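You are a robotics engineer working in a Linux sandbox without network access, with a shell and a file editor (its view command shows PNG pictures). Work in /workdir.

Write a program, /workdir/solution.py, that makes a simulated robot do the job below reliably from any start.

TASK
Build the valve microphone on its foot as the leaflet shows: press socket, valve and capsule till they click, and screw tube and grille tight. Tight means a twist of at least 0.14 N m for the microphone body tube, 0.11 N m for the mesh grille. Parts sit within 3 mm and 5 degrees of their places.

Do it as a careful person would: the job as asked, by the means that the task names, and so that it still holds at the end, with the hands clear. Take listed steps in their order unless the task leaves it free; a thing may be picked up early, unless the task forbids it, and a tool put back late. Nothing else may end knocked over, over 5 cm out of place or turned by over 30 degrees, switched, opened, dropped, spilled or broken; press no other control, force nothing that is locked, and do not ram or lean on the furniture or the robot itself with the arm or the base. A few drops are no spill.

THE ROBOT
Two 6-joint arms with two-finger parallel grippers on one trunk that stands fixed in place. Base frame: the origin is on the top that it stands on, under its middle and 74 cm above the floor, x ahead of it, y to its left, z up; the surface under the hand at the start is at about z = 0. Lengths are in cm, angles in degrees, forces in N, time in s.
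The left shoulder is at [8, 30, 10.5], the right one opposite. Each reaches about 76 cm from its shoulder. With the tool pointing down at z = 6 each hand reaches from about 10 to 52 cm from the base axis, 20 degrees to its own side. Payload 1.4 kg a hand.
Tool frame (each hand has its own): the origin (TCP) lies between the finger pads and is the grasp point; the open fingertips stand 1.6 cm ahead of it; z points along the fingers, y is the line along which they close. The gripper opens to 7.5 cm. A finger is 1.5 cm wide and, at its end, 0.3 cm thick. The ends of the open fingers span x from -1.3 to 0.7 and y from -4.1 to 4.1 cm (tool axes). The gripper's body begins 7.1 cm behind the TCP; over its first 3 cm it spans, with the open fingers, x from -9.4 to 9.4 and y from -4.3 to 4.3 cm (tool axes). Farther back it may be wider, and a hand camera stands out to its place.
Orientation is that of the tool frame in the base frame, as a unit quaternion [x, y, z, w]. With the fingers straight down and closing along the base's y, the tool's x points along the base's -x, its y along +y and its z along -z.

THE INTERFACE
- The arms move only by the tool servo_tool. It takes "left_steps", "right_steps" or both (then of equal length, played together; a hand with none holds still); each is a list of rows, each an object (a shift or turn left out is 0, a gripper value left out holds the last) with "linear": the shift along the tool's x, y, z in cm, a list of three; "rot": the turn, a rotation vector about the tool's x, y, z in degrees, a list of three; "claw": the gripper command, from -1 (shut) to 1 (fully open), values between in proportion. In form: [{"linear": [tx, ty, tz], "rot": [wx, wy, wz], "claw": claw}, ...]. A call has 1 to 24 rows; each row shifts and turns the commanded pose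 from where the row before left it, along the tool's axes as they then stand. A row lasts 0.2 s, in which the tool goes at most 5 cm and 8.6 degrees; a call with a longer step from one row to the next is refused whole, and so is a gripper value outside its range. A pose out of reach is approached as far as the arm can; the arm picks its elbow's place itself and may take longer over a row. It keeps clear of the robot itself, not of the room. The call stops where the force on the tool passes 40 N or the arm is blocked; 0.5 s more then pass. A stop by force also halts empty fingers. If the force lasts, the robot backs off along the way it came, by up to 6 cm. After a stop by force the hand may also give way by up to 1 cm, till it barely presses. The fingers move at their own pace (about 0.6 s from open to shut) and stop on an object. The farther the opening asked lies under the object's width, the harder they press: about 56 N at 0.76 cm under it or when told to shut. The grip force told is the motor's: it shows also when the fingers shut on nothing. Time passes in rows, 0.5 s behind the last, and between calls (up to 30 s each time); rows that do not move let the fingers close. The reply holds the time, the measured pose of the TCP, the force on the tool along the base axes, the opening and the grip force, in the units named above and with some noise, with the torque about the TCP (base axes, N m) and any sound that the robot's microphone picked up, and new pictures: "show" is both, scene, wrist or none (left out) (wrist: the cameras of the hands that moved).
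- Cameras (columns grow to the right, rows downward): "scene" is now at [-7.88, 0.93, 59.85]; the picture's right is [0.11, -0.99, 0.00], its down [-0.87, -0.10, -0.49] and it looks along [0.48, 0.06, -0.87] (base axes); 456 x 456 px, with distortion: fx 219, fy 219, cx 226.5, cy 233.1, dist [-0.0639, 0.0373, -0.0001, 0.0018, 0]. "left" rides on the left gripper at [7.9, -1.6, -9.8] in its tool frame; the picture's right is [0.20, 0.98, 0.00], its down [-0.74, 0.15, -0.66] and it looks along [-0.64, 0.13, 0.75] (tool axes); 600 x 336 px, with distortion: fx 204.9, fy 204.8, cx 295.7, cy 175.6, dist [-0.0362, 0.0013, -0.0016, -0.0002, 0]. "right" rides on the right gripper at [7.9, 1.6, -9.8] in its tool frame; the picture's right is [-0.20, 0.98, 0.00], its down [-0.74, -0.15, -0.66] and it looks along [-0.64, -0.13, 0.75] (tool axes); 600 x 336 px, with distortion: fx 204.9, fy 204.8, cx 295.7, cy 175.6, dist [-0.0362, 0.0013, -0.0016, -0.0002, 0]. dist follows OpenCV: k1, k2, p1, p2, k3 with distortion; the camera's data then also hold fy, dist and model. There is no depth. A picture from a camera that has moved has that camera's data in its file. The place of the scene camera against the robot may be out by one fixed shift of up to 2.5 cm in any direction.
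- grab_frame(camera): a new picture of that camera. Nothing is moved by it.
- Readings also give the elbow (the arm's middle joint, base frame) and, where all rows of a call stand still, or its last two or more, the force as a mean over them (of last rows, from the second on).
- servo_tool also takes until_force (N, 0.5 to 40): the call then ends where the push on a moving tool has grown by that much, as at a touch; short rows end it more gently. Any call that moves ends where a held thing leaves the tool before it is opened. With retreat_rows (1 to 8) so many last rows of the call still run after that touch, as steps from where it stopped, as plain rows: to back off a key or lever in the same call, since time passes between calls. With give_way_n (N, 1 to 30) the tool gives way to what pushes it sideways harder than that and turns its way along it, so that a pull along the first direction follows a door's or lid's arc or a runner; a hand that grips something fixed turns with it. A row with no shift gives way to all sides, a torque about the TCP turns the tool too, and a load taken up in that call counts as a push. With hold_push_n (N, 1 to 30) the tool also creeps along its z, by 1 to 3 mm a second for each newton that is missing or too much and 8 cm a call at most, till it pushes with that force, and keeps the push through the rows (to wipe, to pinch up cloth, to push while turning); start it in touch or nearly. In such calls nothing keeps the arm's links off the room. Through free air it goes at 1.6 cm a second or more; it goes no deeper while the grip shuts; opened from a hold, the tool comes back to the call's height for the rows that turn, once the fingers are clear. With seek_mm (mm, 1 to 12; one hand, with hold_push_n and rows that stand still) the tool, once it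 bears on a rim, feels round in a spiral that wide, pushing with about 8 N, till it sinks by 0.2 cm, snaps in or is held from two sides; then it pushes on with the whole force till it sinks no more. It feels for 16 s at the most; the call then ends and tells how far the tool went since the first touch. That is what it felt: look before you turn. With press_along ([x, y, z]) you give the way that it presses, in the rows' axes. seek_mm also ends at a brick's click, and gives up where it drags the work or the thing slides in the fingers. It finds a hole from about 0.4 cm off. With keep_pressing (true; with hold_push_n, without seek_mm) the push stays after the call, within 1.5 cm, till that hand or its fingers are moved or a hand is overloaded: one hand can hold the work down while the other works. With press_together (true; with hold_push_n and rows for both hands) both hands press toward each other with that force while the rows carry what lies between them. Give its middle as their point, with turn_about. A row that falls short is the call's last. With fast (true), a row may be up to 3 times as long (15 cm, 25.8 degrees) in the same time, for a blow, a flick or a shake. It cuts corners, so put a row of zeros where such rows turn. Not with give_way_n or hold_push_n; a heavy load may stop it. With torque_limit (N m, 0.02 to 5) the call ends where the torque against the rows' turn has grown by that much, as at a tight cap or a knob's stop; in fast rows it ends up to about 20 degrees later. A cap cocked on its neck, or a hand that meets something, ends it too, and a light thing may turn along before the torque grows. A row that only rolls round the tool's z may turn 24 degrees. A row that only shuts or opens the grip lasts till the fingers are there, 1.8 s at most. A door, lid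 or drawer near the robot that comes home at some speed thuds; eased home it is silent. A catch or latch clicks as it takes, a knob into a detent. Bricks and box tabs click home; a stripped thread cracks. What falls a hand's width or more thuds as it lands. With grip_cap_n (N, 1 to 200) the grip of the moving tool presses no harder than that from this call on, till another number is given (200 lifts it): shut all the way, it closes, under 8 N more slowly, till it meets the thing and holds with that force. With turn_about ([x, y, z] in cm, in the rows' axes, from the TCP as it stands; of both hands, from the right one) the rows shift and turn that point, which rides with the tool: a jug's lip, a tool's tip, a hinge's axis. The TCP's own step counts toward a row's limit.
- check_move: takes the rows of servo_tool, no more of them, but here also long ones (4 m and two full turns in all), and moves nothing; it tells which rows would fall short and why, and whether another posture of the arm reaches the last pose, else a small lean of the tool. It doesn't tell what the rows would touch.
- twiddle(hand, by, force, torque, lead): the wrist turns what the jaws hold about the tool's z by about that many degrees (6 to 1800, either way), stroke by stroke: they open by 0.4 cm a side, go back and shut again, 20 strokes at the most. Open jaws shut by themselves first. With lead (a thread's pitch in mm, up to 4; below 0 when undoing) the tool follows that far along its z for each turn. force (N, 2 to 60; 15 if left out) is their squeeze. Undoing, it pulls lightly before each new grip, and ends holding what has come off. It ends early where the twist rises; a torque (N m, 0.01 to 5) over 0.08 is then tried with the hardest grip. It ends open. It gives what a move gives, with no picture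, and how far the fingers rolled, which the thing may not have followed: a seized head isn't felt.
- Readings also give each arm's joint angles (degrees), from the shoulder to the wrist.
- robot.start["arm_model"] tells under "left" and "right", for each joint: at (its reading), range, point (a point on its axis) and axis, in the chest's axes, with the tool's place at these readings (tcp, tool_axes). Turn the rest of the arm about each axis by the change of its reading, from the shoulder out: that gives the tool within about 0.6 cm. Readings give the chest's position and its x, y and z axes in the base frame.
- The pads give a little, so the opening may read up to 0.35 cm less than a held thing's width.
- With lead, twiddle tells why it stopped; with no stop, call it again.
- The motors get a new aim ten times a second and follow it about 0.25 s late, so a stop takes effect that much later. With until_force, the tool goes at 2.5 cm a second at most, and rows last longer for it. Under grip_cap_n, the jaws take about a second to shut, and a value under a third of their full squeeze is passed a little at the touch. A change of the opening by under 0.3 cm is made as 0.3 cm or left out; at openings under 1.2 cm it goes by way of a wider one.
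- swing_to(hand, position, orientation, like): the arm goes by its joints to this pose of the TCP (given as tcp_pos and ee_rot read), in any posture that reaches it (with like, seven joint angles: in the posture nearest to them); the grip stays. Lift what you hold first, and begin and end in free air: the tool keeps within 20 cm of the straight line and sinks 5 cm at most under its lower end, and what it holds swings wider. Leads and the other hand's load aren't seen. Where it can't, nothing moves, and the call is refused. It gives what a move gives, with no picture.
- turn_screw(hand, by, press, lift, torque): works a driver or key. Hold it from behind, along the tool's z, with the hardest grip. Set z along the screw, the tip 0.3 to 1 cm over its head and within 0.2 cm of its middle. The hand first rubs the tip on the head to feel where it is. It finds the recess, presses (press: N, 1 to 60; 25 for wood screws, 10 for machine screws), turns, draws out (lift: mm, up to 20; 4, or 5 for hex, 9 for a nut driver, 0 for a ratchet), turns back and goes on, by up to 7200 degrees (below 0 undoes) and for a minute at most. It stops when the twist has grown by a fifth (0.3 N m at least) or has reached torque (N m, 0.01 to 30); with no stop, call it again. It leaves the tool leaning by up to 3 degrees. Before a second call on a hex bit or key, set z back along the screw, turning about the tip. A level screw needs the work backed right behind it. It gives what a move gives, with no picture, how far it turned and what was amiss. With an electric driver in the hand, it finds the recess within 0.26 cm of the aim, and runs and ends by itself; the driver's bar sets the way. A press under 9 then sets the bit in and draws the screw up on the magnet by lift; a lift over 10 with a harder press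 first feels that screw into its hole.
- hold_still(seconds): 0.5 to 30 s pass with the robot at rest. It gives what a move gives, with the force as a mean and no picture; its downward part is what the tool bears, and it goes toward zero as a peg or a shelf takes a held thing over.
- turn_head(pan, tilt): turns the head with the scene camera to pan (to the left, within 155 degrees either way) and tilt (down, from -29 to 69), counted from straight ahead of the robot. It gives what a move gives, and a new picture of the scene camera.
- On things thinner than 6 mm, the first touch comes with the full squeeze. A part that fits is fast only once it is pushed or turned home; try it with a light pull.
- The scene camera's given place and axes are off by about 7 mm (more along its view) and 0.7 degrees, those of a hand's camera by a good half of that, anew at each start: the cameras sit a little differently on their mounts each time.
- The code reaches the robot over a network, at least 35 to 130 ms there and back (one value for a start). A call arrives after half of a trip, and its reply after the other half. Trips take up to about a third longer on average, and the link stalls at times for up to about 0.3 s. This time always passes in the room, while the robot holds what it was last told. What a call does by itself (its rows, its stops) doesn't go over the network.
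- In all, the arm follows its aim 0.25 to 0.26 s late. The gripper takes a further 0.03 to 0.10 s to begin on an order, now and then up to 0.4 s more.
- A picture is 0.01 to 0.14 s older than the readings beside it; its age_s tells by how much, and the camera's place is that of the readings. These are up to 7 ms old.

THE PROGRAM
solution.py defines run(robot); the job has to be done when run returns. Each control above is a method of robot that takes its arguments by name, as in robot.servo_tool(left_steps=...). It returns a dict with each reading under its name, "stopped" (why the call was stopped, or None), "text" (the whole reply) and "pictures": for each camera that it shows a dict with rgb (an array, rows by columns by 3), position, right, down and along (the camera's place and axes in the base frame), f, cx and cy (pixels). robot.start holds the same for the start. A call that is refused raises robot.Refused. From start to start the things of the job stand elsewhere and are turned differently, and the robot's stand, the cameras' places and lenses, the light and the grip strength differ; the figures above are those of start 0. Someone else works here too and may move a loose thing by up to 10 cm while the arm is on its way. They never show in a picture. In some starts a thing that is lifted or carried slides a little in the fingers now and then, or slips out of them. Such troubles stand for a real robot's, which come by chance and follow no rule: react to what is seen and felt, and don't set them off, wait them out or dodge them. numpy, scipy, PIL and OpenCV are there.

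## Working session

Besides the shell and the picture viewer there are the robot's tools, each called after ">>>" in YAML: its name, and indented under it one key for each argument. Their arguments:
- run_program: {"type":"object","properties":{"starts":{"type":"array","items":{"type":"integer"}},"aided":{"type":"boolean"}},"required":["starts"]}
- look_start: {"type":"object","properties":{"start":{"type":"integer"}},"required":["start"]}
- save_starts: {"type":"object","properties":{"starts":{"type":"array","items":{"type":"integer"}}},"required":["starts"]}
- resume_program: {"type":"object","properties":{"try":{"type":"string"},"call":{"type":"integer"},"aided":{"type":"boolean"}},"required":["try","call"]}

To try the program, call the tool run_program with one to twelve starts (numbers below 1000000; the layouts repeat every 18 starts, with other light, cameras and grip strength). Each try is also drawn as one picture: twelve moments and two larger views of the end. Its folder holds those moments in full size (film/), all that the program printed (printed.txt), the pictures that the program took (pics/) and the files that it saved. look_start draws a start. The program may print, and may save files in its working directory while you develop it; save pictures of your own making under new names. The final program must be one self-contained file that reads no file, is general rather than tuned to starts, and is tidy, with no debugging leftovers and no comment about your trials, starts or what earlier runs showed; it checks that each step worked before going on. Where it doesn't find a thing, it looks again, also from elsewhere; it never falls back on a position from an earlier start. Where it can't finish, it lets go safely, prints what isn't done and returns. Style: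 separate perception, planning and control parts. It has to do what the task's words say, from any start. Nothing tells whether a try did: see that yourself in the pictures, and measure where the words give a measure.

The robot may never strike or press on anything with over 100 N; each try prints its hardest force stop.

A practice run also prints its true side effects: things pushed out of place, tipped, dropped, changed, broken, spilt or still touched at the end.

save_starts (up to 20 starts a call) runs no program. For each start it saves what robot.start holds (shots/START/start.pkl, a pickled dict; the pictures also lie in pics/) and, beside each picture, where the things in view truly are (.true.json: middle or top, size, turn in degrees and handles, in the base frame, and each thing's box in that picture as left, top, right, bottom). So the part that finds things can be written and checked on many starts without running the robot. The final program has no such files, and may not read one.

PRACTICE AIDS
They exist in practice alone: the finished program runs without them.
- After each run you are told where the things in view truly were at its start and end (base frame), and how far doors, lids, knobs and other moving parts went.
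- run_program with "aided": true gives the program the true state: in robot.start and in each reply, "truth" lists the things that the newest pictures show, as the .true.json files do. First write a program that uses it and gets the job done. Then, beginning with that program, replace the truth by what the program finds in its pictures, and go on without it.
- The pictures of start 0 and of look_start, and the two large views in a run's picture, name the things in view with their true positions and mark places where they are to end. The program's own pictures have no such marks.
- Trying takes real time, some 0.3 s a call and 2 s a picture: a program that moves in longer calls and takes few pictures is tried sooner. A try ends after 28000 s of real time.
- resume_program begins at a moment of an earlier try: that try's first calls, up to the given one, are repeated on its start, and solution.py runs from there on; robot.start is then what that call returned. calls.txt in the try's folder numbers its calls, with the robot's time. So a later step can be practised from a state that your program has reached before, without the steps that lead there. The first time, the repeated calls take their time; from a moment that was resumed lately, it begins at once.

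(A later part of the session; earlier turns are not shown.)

>>> run_program:
  starts: [54,58,59,61,62,69,65,66]
  aided: true

```text
start 54: the program ran to its end; ended at 1520 s after 944 calls; force stops 0; side effects: none; picture: runs/032_start54/film.png
truly, at the start (base frame, cm): microphone foot middle [26.9, 11.1, 3.2], turned -102.0 degrees; output transformer middle [38.9, 31.8, 2.5], turned 127.0 degrees; foam pop shield middle [15.9, -6.4, 3.3], turned -170.0 degrees; valve socket middle [32.8, 25.8, 2.0], turned 16.0 degrees; glass valve middle [39.2, 8.4, 2.2], turned -174.0 degrees; microphone body tube middle [27.0, -8.8, 3.5], turned -179.0 degrees; microphone capsule middle [15.7, 10.0, 1.1], turned 101.0 degrees; mesh grille middle [32.5, -19.2, 3.5], turned 0.0 degrees; microphone kit board middle [30.8, 12.9, 0.8], turned -90.0 degrees; microphone leaflet middle [54.6, 10.8, 13.3], turned -90.0 degrees; yellow kids t-shirt middle [31.2, 57.7, 2.7], its own corners (two of the hem, then the upper outer ends) [[24.3, 59.2, 0.1], [37.8, 68.7, 0.7], [38.8, 55.0, 0.2], [31.0, 56.4, 0.1]], the middle of its top edge [37.4, 54.9, 0.6], 20% lying open; stickers stock case middle [73.5, -15.0, 4.0], turned 0.0 degrees
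truly, at the end (base frame, cm): microphone foot middle [26.9, 11.2, 3.2], turned -104.0 degrees; foam pop shield middle [26.9, 11.1, 17.6], turned -130.0 degrees; microphone body tube middle [26.9, 11.2, 9.5], turned -164.0 degrees; mesh grille middle [26.9, 11.2, 16.2], turned -11.0 degrees; yellow kids t-shirt middle [31.2, 57.7, 2.7], its own corners (two of the hem, then the upper outer ends) [[24.3, 59.2, 0.1], [37.8, 68.7, 0.7], [38.8, 55.0, 0.2], [31.0, 56.4, 0.1]], the middle of its top edge [37.4, 54.9, 0.6], 20% lying open; microphone kit board middle [30.8, 12.9, 0.8], turned -90.0 degrees
While fitting the foam: the fingers have not closed on the foam as they should.
done ['foam'] calls 945 time 1520.1 cpu 101

start 58: the program ran to its end; ended at 1687 s after 969 calls; force stops 0; side effects: none; picture: runs/032_start58/film.png
truly, at the start (base frame, cm): microphone foot middle [30.2, 3.7, 3.2], turned -98.0 degrees; output transformer middle [25.7, 18.5, 2.5], turned -6.0 degrees; foam pop shield middle [11.9, -15.5, 3.6], turned 115.0 degrees; valve socket middle [21.1, 24.6, 2.0], turned -65.0 degrees; glass valve middle [27.7, -6.7, 2.1], turned -85.0 degrees; microphone body tube middle [33.1, 19.8, 3.5], turned 26.0 degrees; microphone capsule middle [11.0, 16.8, 1.1], turned 62.0 degrees; mesh grille middle [18.9, -25.3, 3.5], turned 121.0 degrees; microphone leaflet middle [49.7, 7.8, 13.3], turned -90.0 degrees; microphone kit board middle [25.3, 5.2, 0.8], turned -90.0 degrees; stickers stock case middle [68.5, -20.0, 4.0], turned 0.0 degrees; yellow kids t-shirt middle [26.2, 52.7, 2.7], its own corners (two of the hem, then the upper outer ends) [[19.3, 54.2, 0.1], [32.8, 63.7, 0.7], [33.8, 50.0, 0.2], [26.0, 51.4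, 0.1]], the middle of its top edge [32.4, 49.9, 0.6], 20% lying open
truly, at the end (base frame, cm): microphone foot middle [30.3, 3.7, 3.2], turned -99.0 degrees; foam pop shield middle [11.9, -15.5, 3.6], turned 115.0 degrees; microphone body tube middle [30.3, 3.7, 9.5], turned -38.0 degrees; microphone capsule middle [30.3, 3.7, 14.9], turned -55.0 degrees; mesh grille middle [17.6, -26.7, 3.5], turned 136.0 degrees; yellow kids t-shirt middle [26.2, 52.7, 2.7], its own corners (two of the hem, then the upper outer ends) [[19.3, 54.2, 0.1], [32.8, 63.7, 0.7], [33.8, 50.0, 0.2], [26.0, 51.4, 0.1]], the middle of its top edge [32.4, 49.9, 0.6], 20% lying open; microphone leaflet middle [50.0, 8.7, 13.3], turned -83.0 degrees; microphone kit board middle [25.3, 5.2, 0.8], turned -90.0 degrees
While fitting the socket: the socket is not where it was.
While fitting the socket: the tube is not where it was.
While fitting the valve: the valve is not where it was.
While fitting the grille: the fingers have not closed on the grille as they should.
While fitting the grille: the grille is not where it was.
While fitting the grille: the left hand cannot reach.
While fitting the grille: the robot refused a call: row 1 steps farther than a row can; nothing moved.
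While fitting the grille: the robot refused a call: row 7 steps farther than a row can; nothing moved.
STOPPED the grille would not go on
done ['capsule'] calls 950 time 1679.0 cpu 136

start 59: the program ran to its end; ended at 1689 s after 941 calls; force stops 1, the hardest at 40 N; side effects: vm foam is still touched; picture: runs/032_start59/film.png
truly, at the start (base frame, cm): microphone foot middle [31.6, 10.2, 3.2], turned -14.0 degrees; output transformer middle [38.0, 28.3, 2.5], turned -95.0 degrees; foam pop shield middle [17.1, 17.3, 3.5], turned -40.0 degrees; valve socket middle [31.9, 29.4, 2.0], turned 47.0 degrees; glass valve middle [41.5, -2.0, 2.2], turned 64.0 degrees; microphone body tube middle [36.3, -5.1, 6.3], turned -90.0 degrees; microphone capsule middle [16.7, -2.9, 1.4], turned 70.0 degrees; mesh grille middle [37.7, -21.5, 3.5], turned 162.0 degrees; microphone leaflet middle [53.9, 7.9, 13.3], turned -90.0 degrees; microphone kit board middle [30.8, 7.9, 0.8], turned -90.0 degrees; yellow kids t-shirt middle [31.2, 52.7, 2.7], its own corners (two of the hem, then the upper outer ends) [[24.3, 54.2, 0.1], [37.8, 63.7, 0.7], [38.8, 50.0, 0.2], [31.0, 51.4, 0.1]], the middle of its top edge [37.4, 49.9, 0.6], 20% lying open; stickers stock case middle [73.5, -20.0, 4.0], turned 0.0 degrees
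truly, at the end (base frame, cm): microphone foot middle [31.6, 10.2, 3.2], turned -16.0 degrees; foam pop shield middle [31.4, 9.9, 18.8], turned -104.0 degrees; microphone body tube middle [31.6, 10.2, 9.5], turned -52.0 degrees; mesh grille middle [31.6, 10.2, 16.2], turned -110.0 degrees; microphone kit board middle [30.8, 7.9, 0.8], turned -90.0 degrees; yellow kids t-shirt middle [31.2, 52.7, 2.7], its own corners (two of the hem, then the upper outer ends) [[24.3, 54.2, 0.1], [37.8, 63.7, 0.7], [38.8, 50.0, 0.2], [31.0, 51.4, 0.1]], the middle of its top edge [37.4, 49.9, 0.6], 20% lying open; microphone leaflet middle [53.9, 7.9, 13.3], turned -90.0 degrees
While fitting the foam: the foam has not gone in.
While fitting the foam: the right hand cannot reach.
STOPPED the foam would not go on
done ['grille'] calls 942 time 1688.5 cpu 139

start 61: the program ran to its end; ended at 1415 s after 890 calls; force stops 0; side effects: none; picture: runs/032_start61/film.png
truly, at the start (base frame, cm): microphone foot middle [35.4, 3.9, 3.2], turned 95.0 degrees; output transformer middle [31.8, 16.9, 2.5], turned 175.0 degrees; foam pop shield middle [16.2, -10.6, 3.4], turned 23.0 degrees; valve socket middle [30.7, 27.9, 2.0], turned -10.0 degrees; glass valve middle [41.1, 18.0, 2.2], turned 169.0 degrees; microphone body tube middle [40.6, -7.5, 3.5], turned 53.0 degrees; microphone capsule middle [15.5, -1.8, 1.1], turned -96.0 degrees; mesh grille middle [39.0, -19.1, 3.5], turned -114.0 degrees; microphone kit board middle [30.8, 7.9, 0.8], turned -90.0 degrees; yellow kids t-shirt middle [31.2, 52.7, 2.7], its own corners (two of the hem, then the upper outer ends) [[24.3, 54.2, 0.1], [37.8, 63.7, 0.7], [38.8, 50.0, 0.2], [31.0, 51.4, 0.1]],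 the middle of its top edge [37.4, 49.9, 0.6], 20% lying open; microphone leaflet middle [54.5, 4.1, 13.3], turned -90.0 degrees; stickers stock case middle [73.5, -20.0, 4.0], turned 0.0 degrees
truly, at the end (base frame, cm): microphone foot middle [35.3, 4.0, 3.2], turned 92.0 degrees; foam pop shield middle [35.4, 3.9, 17.7], turned 96.0 degrees; microphone body tube middle [35.3, 4.0, 9.5], turned -154.0 degrees; mesh grille middle [35.3, 4.0, 16.2], turned -64.0 degrees; yellow kids t-shirt middle [31.2, 52.7, 2.7], its own corners (two of the hem, then the upper outer ends) [[24.3, 54.2, 0.1], [37.8, 63.7, 0.7], [38.8, 50.0, 0.2], [31.0, 51.4, 0.1]], the middle of its top edge [37.4, 49.9, 0.6], 20% lying open
done ['foam'] calls 891 time 1415.3 cpu 100

start 62: the program ran to its end; ended at 1547 s after 935 calls; force stops 0; side effects: none; picture: runs/032_start62/film.png
truly, at the start (base frame, cm): microphone foot middle [30.8, 12.9, 3.2], turned -90.0 degrees; output transformer middle [32.6, 23.5, 2.5], turned 1.0 degrees; foam pop shield middle [17.5, 0.5, 3.6], turned 62.0 degrees; valve socket middle [27.9, 33.9, 2.0], turned 92.0 degrees; glass valve middle [41.2, 15.8, 2.1], turned 114.0 degrees; microphone body tube middle [33.8, -5.1, 3.5], turned -167.0 degrees; microphone capsule middle [21.3, -11.3, 2.2], turned 171.0 degrees; mesh grille middle [34.0, -17.3, 3.5], turned -85.0 degrees; microphone leaflet middle [53.9, 12.9, 13.3], turned -90.0 degrees; microphone kit board middle [30.8, 12.9, 0.8], turned -90.0 degrees; yellow kids t-shirt middle [31.2, 57.7, 2.7], its own corners (two of the hem, then the upper outer ends) [[24.3, 59.2, 0.1], [37.8, 68.7, 0.7], [38.8, 55.0, 0.2], [31.0, 56.4, 0.1]], the middle of its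 top edge [37.4, 54.9, 0.6], 20% lying open; stickers stock case middle [73.5, -15.0, 4.0], turned 0.0 degrees
truly, at the end (base frame, cm): microphone foot middle [30.7, 12.7, 3.2], turned -93.0 degrees; foam pop shield middle [30.7, 12.6, 17.6], turned -20.0 degrees; microphone body tube middle [30.7, 12.7, 9.5], turned -64.0 degrees; mesh grille middle [30.7, 12.7, 16.2], turned -68.0 degrees; yellow kids t-shirt middle [31.2, 57.7, 2.7], its own corners (two of the hem, then the upper outer ends) [[24.3, 59.2, 0.1], [37.8, 68.7, 0.7], [38.8, 55.0, 0.2], [31.0, 56.4, 0.1]], the middle of its top edge [37.4, 54.9, 0.6], 20% lying open; microphone kit board middle [30.8, 12.9, 0.8], turned -90.0 degrees; microphone leaflet middle [53.9, 12.9, 13.3], turned -90.0 degrees
While fitting the transformer: the left arm was stopped in row 5 (left hand): the held thing left the tool; the commanded pose is now the measured one.
done ['foam'] calls 936 time 1546.9 cpu 96

start 69: the program ran to its end; ended at 1586 s after 968 calls; force stops 0; side effects: none; picture: runs/032_start69/film.png
truly, at the start (base frame, cm): microphone foot middle [28.6, 13.3, 3.2], turned 149.0 degrees; output transformer middle [41.1, 27.9, 2.5], turned 45.0 degrees; foam pop shield middle [20.0, -8.4, 3.9], turned -23.0 degrees; valve socket middle [25.9, 29.1, 2.0], turned -63.0 degrees; glass valve middle [40.8, 14.0, 2.2], turned 119.0 degrees; microphone body tube middle [38.4, -0.4, 3.5], turned 99.0 degrees; microphone capsule middle [15.6, 1.2, 1.7], turned 86.0 degrees; mesh grille middle [24.7, -17.7, 3.5], turned 73.0 degrees; microphone leaflet middle [54.7, 22.9, 13.3], turned -91.0 degrees; microphone kit board middle [30.8, 12.9, 0.8], turned -90.0 degrees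; yellow kids t-shirt middle [31.2, 57.7, 2.7], its own corners (two of the hem, then the upper outer ends) [[24.3, 59.2, 0.1], [37.8, 68.7, 0.7], [38.8, 55.0, 0.2], [31.0, 56.4, 0.1]], the middle of its top edge [37.4, 54.9, 0.6], 20% lying open; stickers stock case middle [73.5, -15.0, 4.0], turned 0.0 degrees
truly, at the end (base frame, cm): microphone foot middle [28.7, 13.2, 3.2], turned 148.0 degrees; foam pop shield middle [28.7, 13.3, 17.6], turned 19.0 degrees; microphone body tube middle [28.7, 13.2, 9.5], turned -175.0 degrees; mesh grille middle [28.7, 13.2, 16.2], turned 109.0 degrees; yellow kids t-shirt middle [31.2, 57.7, 2.7], its own corners (two of the hem, then the upper outer ends) [[24.3, 59.2, 0.1], [37.8, 68.7, 0.7], [38.8, 55.0, 0.2], [31.0, 56.4, 0.1]], the middle of its top edge [37.4, 54.9, 0.6], 20% lying open; microphone leaflet middle [54.7, 22.9, 13.3], turned -91.0 degrees; microphone kit board middle [30.8, 12.9, 0.8], turned -90.0 degrees
While fitting the foam: the fingers have not closed on the foam as they should.
done ['foam'] calls 969 time 1586.2 cpu 114

start 65: the program ran to its end; ended at 1643 s after 963 calls; force stops 0; side effects: none; picture: runs/032_start65/film.png
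truly, at the start (base frame, cm): microphone foot middle [28.3, 7.2, 3.2], turned 12.0 degrees; output transformer middle [40.0, 23.2, 2.5], turned -167.0 degrees; foam pop shield middle [15.4, -21.3, 3.3], turned 66.0 degrees; valve socket middle [32.3, 18.0, 2.0], turned 115.0 degrees; glass valve middle [26.8, 23.2, 2.2], turned 135.0 degrees; microphone body tube middle [35.5, -12.4, 3.5], turned 32.0 degrees; microphone capsule middle [16.9, -0.8, 1.5], turned -174.0 degrees; mesh grille middle [32.5, -25.2, 3.5], turned -69.0 degrees; yellow kids t-shirt middle [31.2, 47.7, 2.7], its own corners (two of the hem, then the upper outer ends) [[24.3, 49.2, 0.1], [37.8, 58.7, 0.7], [38.8, 45.0, 0.2], [31.0, 46.4, 0.1]], the middle of its top edge [37.4, 44.9, 0.6], 20% lying open; microphone leaflet middle [54.8, 5.2, 13.3], turned -90.0 degrees; microphone kit board middle [30.8, 2.9, 0.8], turned -90.0 degrees; stickers stock case middle [73.5, -25.0, 4.0], turned 0.0 degrees
truly, at the end (base frame, cm): microphone foot middle [28.3, 7.2, 3.2], turned 10.0 degrees; foam pop shield middle [28.3, 7.3, 17.6], turned 112.0 degrees; microphone body tube middle [28.3, 7.2, 9.5], turned 41.0 degrees; mesh grille middle [28.3, 7.2, 16.2], turned -91.0 degrees; yellow kids t-shirt middle [31.2, 47.7, 2.7], its own corners (two of the hem, then the upper outer ends) [[24.3, 49.2, 0.1], [37.8, 58.7, 0.7], [38.8, 45.0, 0.2], [31.0, 46.4, 0.1]], the middle of its top edge [37.4, 44.9, 0.6], 20% lying open
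While fitting the valve: the valve is not where it was.
While fitting the capsule: the right arm was stopped in row 1 (right hand): the held thing left the tool; the commanded pose is now the measured one.
While fitting the capsule: no hand can take it to its place.
done ['foam'] calls 964 time 1643.0 cpu 131

start 66: the program ran to its end; ended at 1519 s after 925 calls; force stops 0; side effects: none; picture: runs/032_start66/film.png
truly, at the start (base frame, cm): microphone foot middle [30.8, -2.1, 3.2], turned -90.0 degrees; output transformer middle [26.0, 18.1, 2.5], turned 66.0 degrees; foam pop shield middle [26.2, -26.1, 3.9], turned 93.0 degrees; valve socket middle [34.5, 14.0, 2.0], turned -54.0 degrees; glass valve middle [34.4, 19.2, 2.2], turned 170.0 degrees; microphone body tube middle [34.3, -18.3, 3.5], turned 99.0 degrees; microphone capsule middle [16.8, -0.4, 1.1], turned 94.0 degrees; mesh grille middle [33.8, -27.2, 3.5], turned -35.0 degrees; yellow kids t-shirt middle [31.2, 42.7, 2.7], its own corners (two of the hem, then the upper outer ends) [[24.3, 44.2, 0.1], [37.8, 53.7, 0.7], [38.8, 40.0, 0.2], [31.0, 41.4, 0.1]], the middle of its top edge [37.4, 39.9, 0.6], 20% lying open; microphone kit board middle [30.8, -2.1, 0.8], turned -90.0 degrees; microphone leaflet middle [54.6, -1.5, 13.3], turned -91.0 degrees; stickers stock case middle [73.5, -30.0, 4.0], turned 0.0 degrees
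truly, at the end (base frame, cm): microphone foot middle [30.8, -2.1, 3.2], turned -92.0 degrees; foam pop shield middle [30.8, -2.2, 17.6], turned 95.0 degrees; microphone body tube middle [30.8, -2.1, 9.5], turned 93.0 degrees; mesh grille middle [30.8, -2.1, 16.2], turned 59.0 degrees; yellow kids t-shirt middle [31.2, 42.7, 2.7], its own corners (two of the hem, then the upper outer ends) [[24.3, 44.2, 0.1], [37.8, 53.7, 0.7], [38.8, 40.0, 0.2], [31.0, 41.4, 0.1]], the middle of its top edge [37.4, 39.9, 0.6], 20% lying open
While fitting the foam: the fingers have not closed on the foam as they should.
While fitting the foam: the foam is not where it was.
done ['foam'] calls 926 time 1519.3 cpu 90
```

```bash
cd /workdir
grep -n "grille" runs/032_start58/steps.txt | head -3; awk '/take grille/{f=1} f' runs/032_start58/steps.txt | cut -c1-210 | head -60
```

```text
10:      grille err [ 0.25 -0.04 -0.03] tilt 1/0 
250: 715 1220.5 > take grille
251: 715 1220.5 > close_in grille left score -0.4 pitch 32 open 6.66
 715 1220.5 > take grille
 715 1220.5 > close_in grille left score -0.4 pitch 32 open 6.66
 721 1239.0   look 94 l gri .57/.52 gri err [ 0.23 -0.11  0.01] tilt 1/0 1s
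 726 1244.0   look 95 l gri .56/.52 gri err [ 0.23 -0.1   0.01] tilt 0/0 0s
 731 1251.1   look 96 l gri .56/.53 gri err [ 0.22 -0.09  0.01] tilt 0/0 0s
 736 1262.0   look 97 l foa 1.00/.66|gri .63/.52 gri err [ 0.23 -0.09  0.01] tilt 0/0 0s
 740 1270.3 < close_in  err [ 0.23 -0.09  0.01] tilt 0/0 on foot [31.16 -0.02  0.44] cpu 2
 741 1273.5 TROUBLE grille the fingers have not closed on the grille as they should
 743 1276.4 > take grille
 743 1276.4 > close_in grille left score -0.4 pitch 32 open 6.66
 748 1285.2   look 98 l foa 1.00/.66|gri .51/.18 gri err [ 0.2  -0.12  0.  ] tilt 1/0 1s
 753 1293.4   look 99 l foa .96/.69|gri .63/.48 gri err [ 0.2  -0.07  0.04] tilt 1/0 0s
 758 1301.9   look 100 l foa .99/.68|gri .57/.47 gri err [ 0.19 -0.03  0.03] tilt 1/0 0s
 763 1307.1   look 101 l foa .99/.68|gri .59/.48 gri err [ 0.21 -0.03  0.03] tilt 1/0 0s
 767 1310.5 < close_in  err [ 0.21 -0.03  0.03] tilt 1/0 on foot [31.42 -0.01  0.85] cpu 2
 768 1313.4 TROUBLE grille the fingers have not closed on the grille as they should
 770 1317.5 > take grille
 770 1317.5 > close_in grille left score -0.3 pitch 32 open 6.66
 775 1326.8   look 102 l foa 1.00/.54|gri .08/.06 gri err [ 0.21 -0.01  0.07] tilt 2/3 1s CHANGED grille [-1.91 -1.18  0.04] err [ 0.21 -0.01  0.07] tilt 2/3
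 775 1326.8 TROUBLE grille the grille is not where it was
 775 1326.8 > take grille
 775 1326.8 > close_in grille left score -0.3 pitch 40 open 6.66
 782 1339.9   look 103 l foa .92/.71|gri .60/.50 gri err [ 0.14 -0.14  0.04] tilt 0/0 1s
 787 1346.6   look 104 l foa 1.00/.71|gri .63/.52 gri err [ 0.17 -0.07  0.03] tilt 1/0 0s
 792 1353.3   look 105 l foa 1.00/.64|gri .58/.47 gri err [ 0.2  -0.02  0.03] tilt 1/0 0s
 797 1360.4   look 106 l foa .98/.61|gri .67/.50 gri err [ 0.19 -0.06  0.03] tilt 1/0 0s
 801 1367.8 < close_in  err [ 0.19 -0.06  0.03] tilt 1/0 on foot [33.06 -0.01  1.1 ] cpu 2
 802 1371.0 TROUBLE grille the fingers have not closed on the grille as they should
 804 1373.9 > take grille
 804 1373.9 > close_in grille left score -0.4 pitch 32 open 6.66
 809 1382.2   look 107 l foa .99/.67|gri .65/.50 gri err [ 0.2  -0.05  0.04] tilt 1/0 0s
 812 1385.8   look 108 l foa 1.00/.64|gri .70/.45 gri err [ 0.19 -0.04  0.05] tilt 1/0 0s
 817 1392.7   look 109 l foa 1.00/.61|gri .69/.47 gri err [ 0.2  -0.05  0.05] tilt 1/0 0s
 822 1402.2   look 110 l gri .66/.51 gri err [ 0.18 -0.07  0.  ] tilt 0/0 0s
 826 1411.9 < close_in  err [ 0.18 -0.07  0.  ] tilt 0/0 on foot [33.05 -0.04  0.74] cpu 2
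 827 1415.1 TROUBLE grille the fingers have not closed on the grille as they should
 829 1418.6 > take grille
 829 1418.6 > close_in grille left score -0.1 pitch 32 open 6.66
 833 1423.2   look 111 l  gri err [ 0.18 -0.07  0.  ] tilt 0/0 0s
 842 1438.1   look 112 l  gri err [ 0.18 -0.07  0.  ] tilt 0/0 0s
 851 1454.2   look 113 l  gri err [ 0.18 -0.07  0.  ] tilt 0/0 0s
 860 1464.8   look 114 l  gri err [ 0.18 -0.07  0.  ] tilt 0/0 0s
 868 1475.5 < close_in  err [ 0.18 -0.07  0.  ] tilt 0/0 on foot [33.05 -0.04  0.74] cpu 1
 869 1478.6 TROUBLE grille the fingers have not closed on the grille as they should
 871 1480.9 > take grille
 871 1480.9 > close_in grille left score -0.4 pitch 32 open 6.66
 876 1487.6   look 115 l  gri err [ 0.18 -0.07  0.  ] tilt 0/0 0s
 882 1508.6   look 116 l gri .73/.50 gri err [ 0.17 -0.1   0.01] tilt 0/0 0s
 890 1539.8   look 117 l  gri err [ 0.17 -0.1   0.01] tilt 0/0 0s
 900 1586.2 TROUBLE grille the left hand cannot reach
 900 1586.2 > take grille
 900 1586.2 > close_in grille left score -0.2 pitch 32 open 6.66
 905 1596.5   look 118 l  gri err [ 0.17 -0.1   0.01] tilt 0/0 0s
 905 1596.5 TROUBLE grille the left hand cannot reach
 905 1596.5 > take grille
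 905 1596.5 > close_in grille left score -0.1 pitch 40 open 6.66
 911 1604.1   look 119 l  gri err [ 0.17 -0.1   0.01] tilt 0/0 0s
 911 1604.1 TROUBLE grille the left hand cannot reach
 911 1604.1 > take grille
 911 1604.1 > close_in grille left score -0.2 pitch 32 open 6.66
```

```bash
cd /workdir; awk '/take foam/{f=1} f' runs/032_start59/steps.txt | cut -c1-190 | head -48; for s in 54 69 66; do echo == $s; awk '/take foam/{f=1} f' runs/032_start$s/steps.txt | cut -c1-190 | grep -B4 -A3 TROUBLE | head -16; done
```

```text
 865 1524.8 > take foam
 865 1524.8 > close_in foam right score -0.4 pitch 40 open 7.5
 873 1549.8   look 119 r foa .28/.73 foa err [ 0.08  0.02 -0.04] tilt 18/17 0s
 875 1552.3   look 120 r foa .18/.75 foa err [ 0.08  0.01 -0.06] tilt 18/17 0s
 877 1555.5   look 121 r foa -.11/.70 foa err [ 0.07 -0.03 -0.04] tilt 18/17 0s
 881 1560.4   look 122 r foa -.13/.69 foa err [ 0.06 -0.07 -0.03] tilt 18/17 0s
 881 1560.4 < close_in  err [ 0.06 -0.07 -0.03] tilt 18/17 on foot [15.35 -0.42 18.36] cpu 2
 885 1566.5   look 123 r foa* -.29/.62 foa err [ 0.08  0.1  -0.  ] tilt 18/20 0s
 885 1566.5 < take  err [ 0.08  0.1  -0.  ] tilt 18/20 on foot [15.55  1.71 18.13] cpu 3
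 885 1566.5 > carry foam
 889 1578.7 < carry  err [ 0.21  0.05 -0.14] tilt 0/3 on foot [ 0.05 19.34  1.  ] cpu 0
 889 1578.7 > insert foam
 889 1578.7 > watch foam
 893 1598.1 < watch  err [ 0.25 -0.03 -0.07] tilt 0/3 on foot [ 0.13 19.31  0.86] cpu 3
 893 1598.1 > line_up foam
 894 1599.0   look 124 rl foo .92/.65|foa* -.31/.65 foa err [ 0.13 -0.02  0.  ] tilt 1/3 1s
 903 1612.7   look 125 rl foo .90/.63|foa* -.02/.64 foa err [ 0.09  0.01 -0.07] tilt 0/2 1s
 903 1612.7 < line_up  err [ 0.09  0.01 -0.07] tilt 0/2 on foot [ 0.22 17.62  0.25] cpu 2
 905 1617.1   bear 0.50 3N [ 0.82 15.63  2.98] stops so far: 2, the hardest at 40 N
 906 1619.2   bear 0.50 3N [ 0.53 14.76  0.63] stops so far: 2, the hardest at 40 N
 907 1620.6   bear 0.50 3N [ 0.5  14.64  0.25] stops so far: 2, the hardest at 40 N
 908 1621.9   bear 0.50 3N [ 0.5  14.62  0.47] stops so far: 2, the hardest at 40 N
 910 1624.2   look 126 rl foo .91/.62|foa* .40/.45 foa err [0.05 0.06 0.02] tilt 10/10 1s
 910 1624.2 TROUBLE foam the foam has not gone in
 910 1624.2 > insert foam
 910 1624.2 > watch foam
 910 1624.2 < watch  err [0.05 0.06 0.02] tilt 10/10 on foot [ 0.08 14.85 10.4 ] cpu 0
 910 1624.2 > line_up foam
 911 1626.5   look 127 rl foo .92/.64|foa* .24/.70 foa err [0.05 0.07 0.01] tilt 10/10 1s
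 911 1626.5 TROUBLE foam the right hand cannot reach
 911 1626.5 > insert foam
 911 1626.5 > watch foam
 911 1626.5 < watch  err [0.05 0.07 0.01] tilt 10/10 on foot [ 0.08 14.84 10.43] cpu 0
 911 1626.5 > line_up foam
 912 1628.2   look 128 rl foo .93/.63|foa* .32/.70 foa err [0.05 0.07 0.01] tilt 10/10 1s
 912 1628.2 TROUBLE foam the right hand cannot reach
 912 1628.2 > insert foam
 912 1628.2 > watch foam
 912 1628.2 < watch  err [0.05 0.07 0.01] tilt 10/10 on foot [ 0.08 14.84 10.36] cpu 0
 912 1628.2 > line_up foam
 913 1630.0   look 129 rl foo .93/.63|foa* .28/.71 foa err [0.05 0.07 0.01] tilt 10/10 1s
 913 1630.0 TROUBLE foam the right hand cannot reach
 913 1630.0 > insert foam
 913 1630.0 > watch foam
 913 1630.0 < watch  err [0.05 0.07 0.01] tilt 10/10 on foot [ 0.08 14.85 10.38] cpu 0
 913 1630.0 > line_up foam
 914 1631.8   look 130 rl foo .93/.63|foa* .20/.71 foa err [0.05 0.08 0.01] tilt 10/10 1s
 914 1631.8 TROUBLE foam the right hand cannot reach
== 54
 864 1390.5   look 108 l foa .97/.76 foa err [ 0.07 -0.04  0.06] tilt 13/13 0s
 866 1394.2   look 109 l foa .98/.74 foa err [ 0.05 -0.04  0.06] tilt 13/13 0s
 871 1399.9   look 110 l foa .99/.74 foa err [ 0.06 -0.04  0.04] tilt 13/13 0s
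 871 1399.9 < close_in  err [ 0.06 -0.04  0.04] tilt 13/13 on foot [20.36 -0.53 13.21] cpu 2
 872 1401.1 TROUBLE foam the fingers have not closed on the foam as they should
 872 1401.1 > take foam
 872 1401.1 > close_in foam left score -0.4 pitch 32 open 7.5
 878 1413.6   look 111 l foa .99/.32 foa err [ 0.07 -0.04  0.  ] tilt 13/14 1s
== 69
 920 1503.4   look 129 l foa .98/.73 foa err [ 0.09  0.01 -0.01] tilt 1/0 0s
 923 1507.3   look 130 l foa .99/.73 foa err [ 0.09  0.   -0.03] tilt 2/0 0s
 928 1512.6   look 131 l foa .99/.73 foa err [ 0.09  0.01 -0.02] tilt 2/0 0s
 930 1514.8 < close_in  err [ 0.09  0.01 -0.02] tilt 2/0 on foot [23.2  -0.23  1.75] cpu 1
 931 1515.7 TROUBLE foam the fingers have not closed on the foam as they should
 931 1515.7 > take foam
 931 1515.7 > close_in foam left score -0.3 pitch 32 open 7.5
 935 1523.9   look 132 l foa .99/.70 foa err [ 0.02 -0.29 -0.11] tilt 2/0 0s
== 66
 865 1422.4   look 105 l foa .99/.75 foa err [ 0.04  0.04 -0.06] tilt 0/0 0s
 870 1428.7   look 106 l foa 1.00/.77 foa err [ 0.04  0.06 -0.05] tilt 0/0 0s
 875 1434.2   look 107 l foa .98/.77 foa err [ 0.02  0.07 -0.04] tilt 0/0 0s
 879 1438.4 < close_in  err [ 0.02  0.07 -0.04] tilt 0/0 on foot [24.36 -0.23  0.62] cpu 2
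 880 1439.3 TROUBLE foam the fingers have not closed on the foam as they should
 880 1439.3 > take foam
 880 1439.3 > close_in foam left score -0.3 pitch 40 open 7.5
 885 1448.8   look 108 l foa .34/.04 foa err [ 0.06  0.07 -0.06] tilt 0/0 1s CHANGED foam [-1.91  4.68 -0.02] err [ 0.06  0.07 -0.06] tilt 0/0
 885 1448.8 TROUBLE foam the foam is not where it was
 885 1448.8 > take foam
 885 1448.8 > close_in foam left score -0.3 pitch 40 open 7.5
 888 1454.4   look 109 l foa .97/.78 foa err [ 0.08  0.06 -0.06] tilt 0/0 0s
```

```bash
cd /workdir; wc -l dev/src/*; ls runs | tail -12
```

```text
    13 dev/src/a0_head.py
   119 dev/src/a_geom.py
   148 dev/src/b_solid.py
    51 dev/src/b_things.py
    18 dev/src/b_things2.py
   261 dev/src/c_view.py
   124 dev/src/c_view2.py
    37 dev/src/c_view3.py
   114 dev/src/d_arm.py
   176 dev/src/e_find.py
   322 dev/src/e_scene.py
   151 dev/src/f_plan.py
   233 dev/src/f_plan2.py
   220 dev/src/g_hand.py
   428 dev/src/h_job.py
  2415 total
031_start62
031_start63
031_start64
031_start69
032_start54
032_start58
032_start59
032_start61
032_start62
032_start65
032_start66
032_start69
```

```bash
cd /workdir/dev/src; cat g_hand.py
```

```text
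# ======================================================================================================
# Control: the two hands
# ======================================================================================================

REST = {"linear": [0, 0, 0]}
STIFFNESS = np.array([80.0, 80, 80, 10, 10, 10])
SHOULDER = 1
MOST_ROWS = 23


class Trouble(Exception):
    """A step did not work out."""


class Stopped(Trouble):
    """The robot has ended a move early."""


class Body:
    """The robot, its latest reply, and how many parts it has heard click home and not come out again."""

    def __init__(self, robot):
        self.robot, self.reply, self.clicks = robot, robot.start, 0
        self.left, self.right = self.hands = [Hand(self, name) for name in ("left", "right")]
        self.left.other, self.right.other = self.right, self.left

    def call(self, control, **arguments):
        try:
            self.reply = getattr(self.robot, control)(**arguments)
        except self.robot.Refused as refusal:
            raise Trouble(f"the robot refused a call: {refusal}")
        heard = " ".join(line for line in self.reply["text"].splitlines() if line.startswith("heard"))
        self.clicks += heard.count("snap") + heard.count("click") - heard.count("pop")
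        for hand in self.hands:
            hand.read(self.reply)
        return self.reply

    def shoot(self, *hands):
        """Shots from the cameras of these hands, or else from the head's."""
        still = {hand.name + "_steps": [REST] for hand in hands or [self.left]}
        pictures = self.call("servo_tool", show="wrist" if hands else "scene", **still)["pictures"]
        return [Shot(hand, pictures[hand.name if hand else "scene"], self.hands) for hand in hands or [None]]


class Lag:
    """How far each joint stays behind its command: a sag, and friction against the way it last turned."""

    def __init__(self):
        self.values = np.column_stack([np.zeros(6), [0.4, 0.8, 0.75, 0.55, 0.55, 0.6]])
        self.covariance = np.tile(np.diag([0.3, 0.1]) ** 2, (6, 1, 1))

    def expected(self, ways):
        return self.values[:, 0] + ways * self.values[:, 1]

    def doubt(self, sag):
        self.covariance[:, 0, 0] += np.square(sag)

    def learn(self, ways, lags):
        """Takes in the lags of the joints that have turned; a way of 0 says that one has not."""
        rows = np.column_stack([np.abs(ways), ways])
        spread = np.einsum("jab,jb->ja", self.covariance, rows)
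        gains = spread / ((spread * rows).sum(1, keepdims=True) + 0.16 ** 2)
        self.values += gains * (lags - self.expected(ways))[:, None]
        self.covariance -= gains[:, :, None] * spread[:, None, :]


class Hand:
    """Moves one arm. It keeps track of its command, of the joints' lag and of where they stand in their play."""

    def __init__(self, body, name):
        start = body.robot.start
        self.body, self.name, self.other = body, name, None
        self.arm, self.motors = (Arm(start["arm_model"][name], np.array(start["chest position"])) for _ in range(2))
        self.q, self.play, self.lag = None, np.zeros(6), Lag()
        self.read(start)
        self.command, self.adrift, self.watching = self.q, np.zeros(6, bool), False
        self.mount = inv(self.motors.forward(self.q)) @ camera_pose(start["pictures"][name])

    def read(self, reply):
        told = pose(reply[self.name + "_tcp_pos"], Rotation.from_quat(reply[self.name + "_ee_rot"]).as_matrix())
        angles = np.array(reply[self.name + "_joint angles"])[self.arm.real]
        tools, J = self.motors.jacobians(angles)
        weighted = J[0].T * [25, 25, 25, 0.5, 0.5, 0.5]
        q = angles + np.linalg.solve(weighted @ J[0] + np.eye(6), weighted @ difference(told, tools[0]))
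        if self.q is not None:
            self.play = np.clip(self.play + q - self.q, -BACKLASH, BACKLASH)
        self.q, self.width = q, reply[self.name + "_width"]
        self.squeeze, self.torque = reply[self.name + "_finger_force"], np.array(reply[self.name + "_torque"])

    @property
    def posture(self):
        return self.q - self.play

    @property
    def T(self):
        return self.arm.forward(self.posture)

    def servo(self, rows, **options):
        return self.body.call("servo_tool", **{self.name + "_steps": rows}, **options)

    def send(self, aims):
        """Sends the command through these joint angles, in as many rows as that takes, and lets the arm settle."""
        way, tools = [self.command], self.motors.forward(np.vstack([self.command, aims]))
        for aim, step in zip(aims, map(difference, tools[1:], tools)):
            way += list(np.linspace(way[-1], aim, int(max(norm(step[:3]) / 4.5, norm(step[3:]) / 7.5)) + 2)[1:])
        tools = self.motors.forward(np.array(way))
        steps = np.linalg.inv(tools[:-1]) @ tools[1:]
        rows = [{"linear": step[:3, 3].tolist(), "rot": rotvec(step[:3, :3]).tolist()} for step in steps]
        for first in range(0, len(rows), MOST_ROWS):
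            stopped = self.servo(rows[first:first + MOST_ROWS] + [REST])["stopped"]
            self.command = way[first + len(rows[first:first + MOST_ROWS])]
            if stopped:
                self.command, self.adrift = self.q + self.lag.expected(0), np.ones(6, bool)
                raise Stopped(f"the {self.name} arm was {stopped}")

    def follow(self, postures, free=True):
        """Runs through the postures, each joint led by its lag and play.

        In free air the joints that turn show their lag, or after a stop where the command has been left.
        """
        aims, reached, ways, before = [self.command], self.posture, np.zeros(6), self.q
        for posture in postures:
            turning = np.abs(posture - reached) > 0.1
            ways, reached = np.where(turning, np.sign(posture - reached), ways), np.where(turning, posture, reached)
            aims.append(np.where(turning, posture + ways * BACKLASH + self.lag.expected(ways), aims[-1]))
        self.send(aims[1:])
        self.lag.doubt(0.03 + min(0.006 * np.abs(self.q - before).sum(), 0.4))
        ways *= free * (np.abs(self.q - before) > 0.1)
        self.command = np.where(self.adrift & (ways != 0), self.q + self.lag.expected(ways), self.command)
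        self.adrift &= ways == 0
        self.lag.learn(ways, self.command - self.q)

    def travel(self, way):
        """Goes along straight lines between postures, easing into and out of each."""
        for start, end in zip(way, way[1:]):
            tools = self.arm.forward(np.linspace(start, end, 9))
            turn = sum(norm(difference(b, a)[3:]) for a, b in zip(tools, tools[1:]))
            length = norm(np.diff(tools[:, :3, 3], axis=0)).sum()
            count = int(max(length / 2.4, turn / 4.8, np.abs(end - start).max() / 5)) + 4
            pace = np.cumsum(np.minimum(np.minimum(np.arange(count) + 1, count - np.arange(count)), 3))
            self.follow(start + (end - start) * pace[:, None] / pace[-1])

    def postures_for(self, targets):
        postures, reach = self.arm.inverse(targets, self.posture)
        if reach.min() < -0.5:
            raise Trouble(f"the {self.name} hand cannot reach")
        return postures

    def glide(self, target, tolerance=0.15, tries=4, free=True):
        """Moves the tool straight to the target and corrects until its fingertips are within the tolerance."""
        for _ in range(tries):
            T = self.T
            twist = difference(target, T)
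            if norm(twist[:3]) + 0.04 * norm(twist[3:]) < tolerance:
                break
            count = int(max(norm(twist[:3]) / 0.6, norm(twist[3:]) / 2.5)) + 1
            self.follow(self.postures_for([nudged(T, twist * (k + 1) / count) for k in range(count)]), free)

    def _rates(self, point):
        """How a point that rides with the tool moves, and the tool turns, for a degree of each joint."""
        tools, J = self.arm.jacobians(self.posture)
        return J[0, :3] + np.cross(np.radians(J[0, 3:].T), point - tools[0, :3, 3]).T, J[0, 3:]

    def drop_by(self, point, depth, free=True):
        """Lowers a point that rides with the tool by the shoulder alone, so that the other joints stay where they stick."""
        turn = -depth / self._rates(point)[0][2, SHOULDER]
        self.follow(self.posture + np.outer([0.5, 1], np.eye(6)[SHOULDER] * turn), free)

    def miss(self, point, goal):
        """How far the point would pass beside the goal, were it lowered by the shoulder alone."""
        fall = self._rates(point)[0][:, SHOULDER]
        return (goal - point - fall * (goal - point)[2] / fall[2])[:2]

    def aim(self, held, goal, gap, tolerance):
        """Brings the underside of a held part the gap above the goal, on the way that drop_by takes to it.

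        A joint that slips lands a little at random, so few are turned at a time, till the result is good.
        """
        for attempt in range(12):
            part = self.T @ held
            point, (moves, turns) = part[:3, 3], self._rates(part[:3, 3])
            miss, height = self.miss(point, goal), point[2] - goal[2]
            if norm(miss) < tolerance * (1 + attempt / 12) and gap / 2 < height < 2 * gap:
                return
            sideways = moves[:2] - np.outer(moves[:2, SHOULDER], moves[2] / moves[2, SHOULDER])
            tilts = turns[:2] - np.outer(turns[:2, SHOULDER], moves[2] / moves[2, SHOULDER])
            effect, wanted = np.vstack([sideways, 0.035 * tilts]), np.r_[miss, 0.035 * turn_between(part[:3, 2], Z)[:2]]
            options = []
            for joints in itertools.chain(*(itertools.combinations((0, 2, 3, 4, 5), count) for count in (1, 2))):
                steps = np.zeros(6)
                steps[list(joints)] = np.linalg.lstsq(effect[:, joints], wanted, rcond=None)[0].clip(-3, 3)
                scatter = sum(((0.13 + BACKLASH[joint] / 3) * norm(sideways[:, joint])) ** 2 for joint in joints)
                options.append((norm(wanted - effect @ steps) ** 2 + scatter / 3, steps))
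            steps = min(options, key=lambda option: option[0])[1] * (norm(miss) >= tolerance)
            rise = gap - height - moves[2] @ steps
            steps[SHOULDER] = rise / moves[2, SHOULDER] * (abs(rise) > gap / 3)
            run_up = (np.abs(steps) < 0.35) * np.sign(steps) * 0.45 * np.where(moves[2] * steps > 0, 1, -1)
            run_up[SHOULDER] = 0
            self.follow(self.posture + np.array([steps + run_up] * 2 + [steps] * 2))

    def lean(self, target, force, point):
        """Holds the tool at the target while it presses with the force at the point, by winding up its joints."""
        posture = self.postures_for(target)[0]
        moves, _ = self._rates(point)
        torques = np.degrees(moves).T @ force / 100
        ways = np.tanh(np.degrees(torques / STIFFNESS) + posture - self.posture)
        aim = posture + self.play + self.lag.expected(ways) + np.degrees(torques / STIFFNESS)
        count = int(np.abs(aim - self.command).max() / 2) + 2
        self.send(np.linspace(self.command, aim, count + 1)[1:])

    def relax(self, push=0):
        """Takes the strain out of the joints, all but a downward push."""
        self.lean(self.T, -push * Z, self.T[:3, 3])

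    def set_opening(self, width, force=200):
        self.servo([{"claw": float(np.clip(2 * width / FULL_OPENING - 1, -1, 1))}, REST], grip_cap_n=force)

    def shut(self, force):
        self.servo([{"claw": -1}] + [REST] * 3, grip_cap_n=force)
        self.lag.doubt(np.array([0, 0.2, 0.2, 0.5, 0.4, 0.2]))
```

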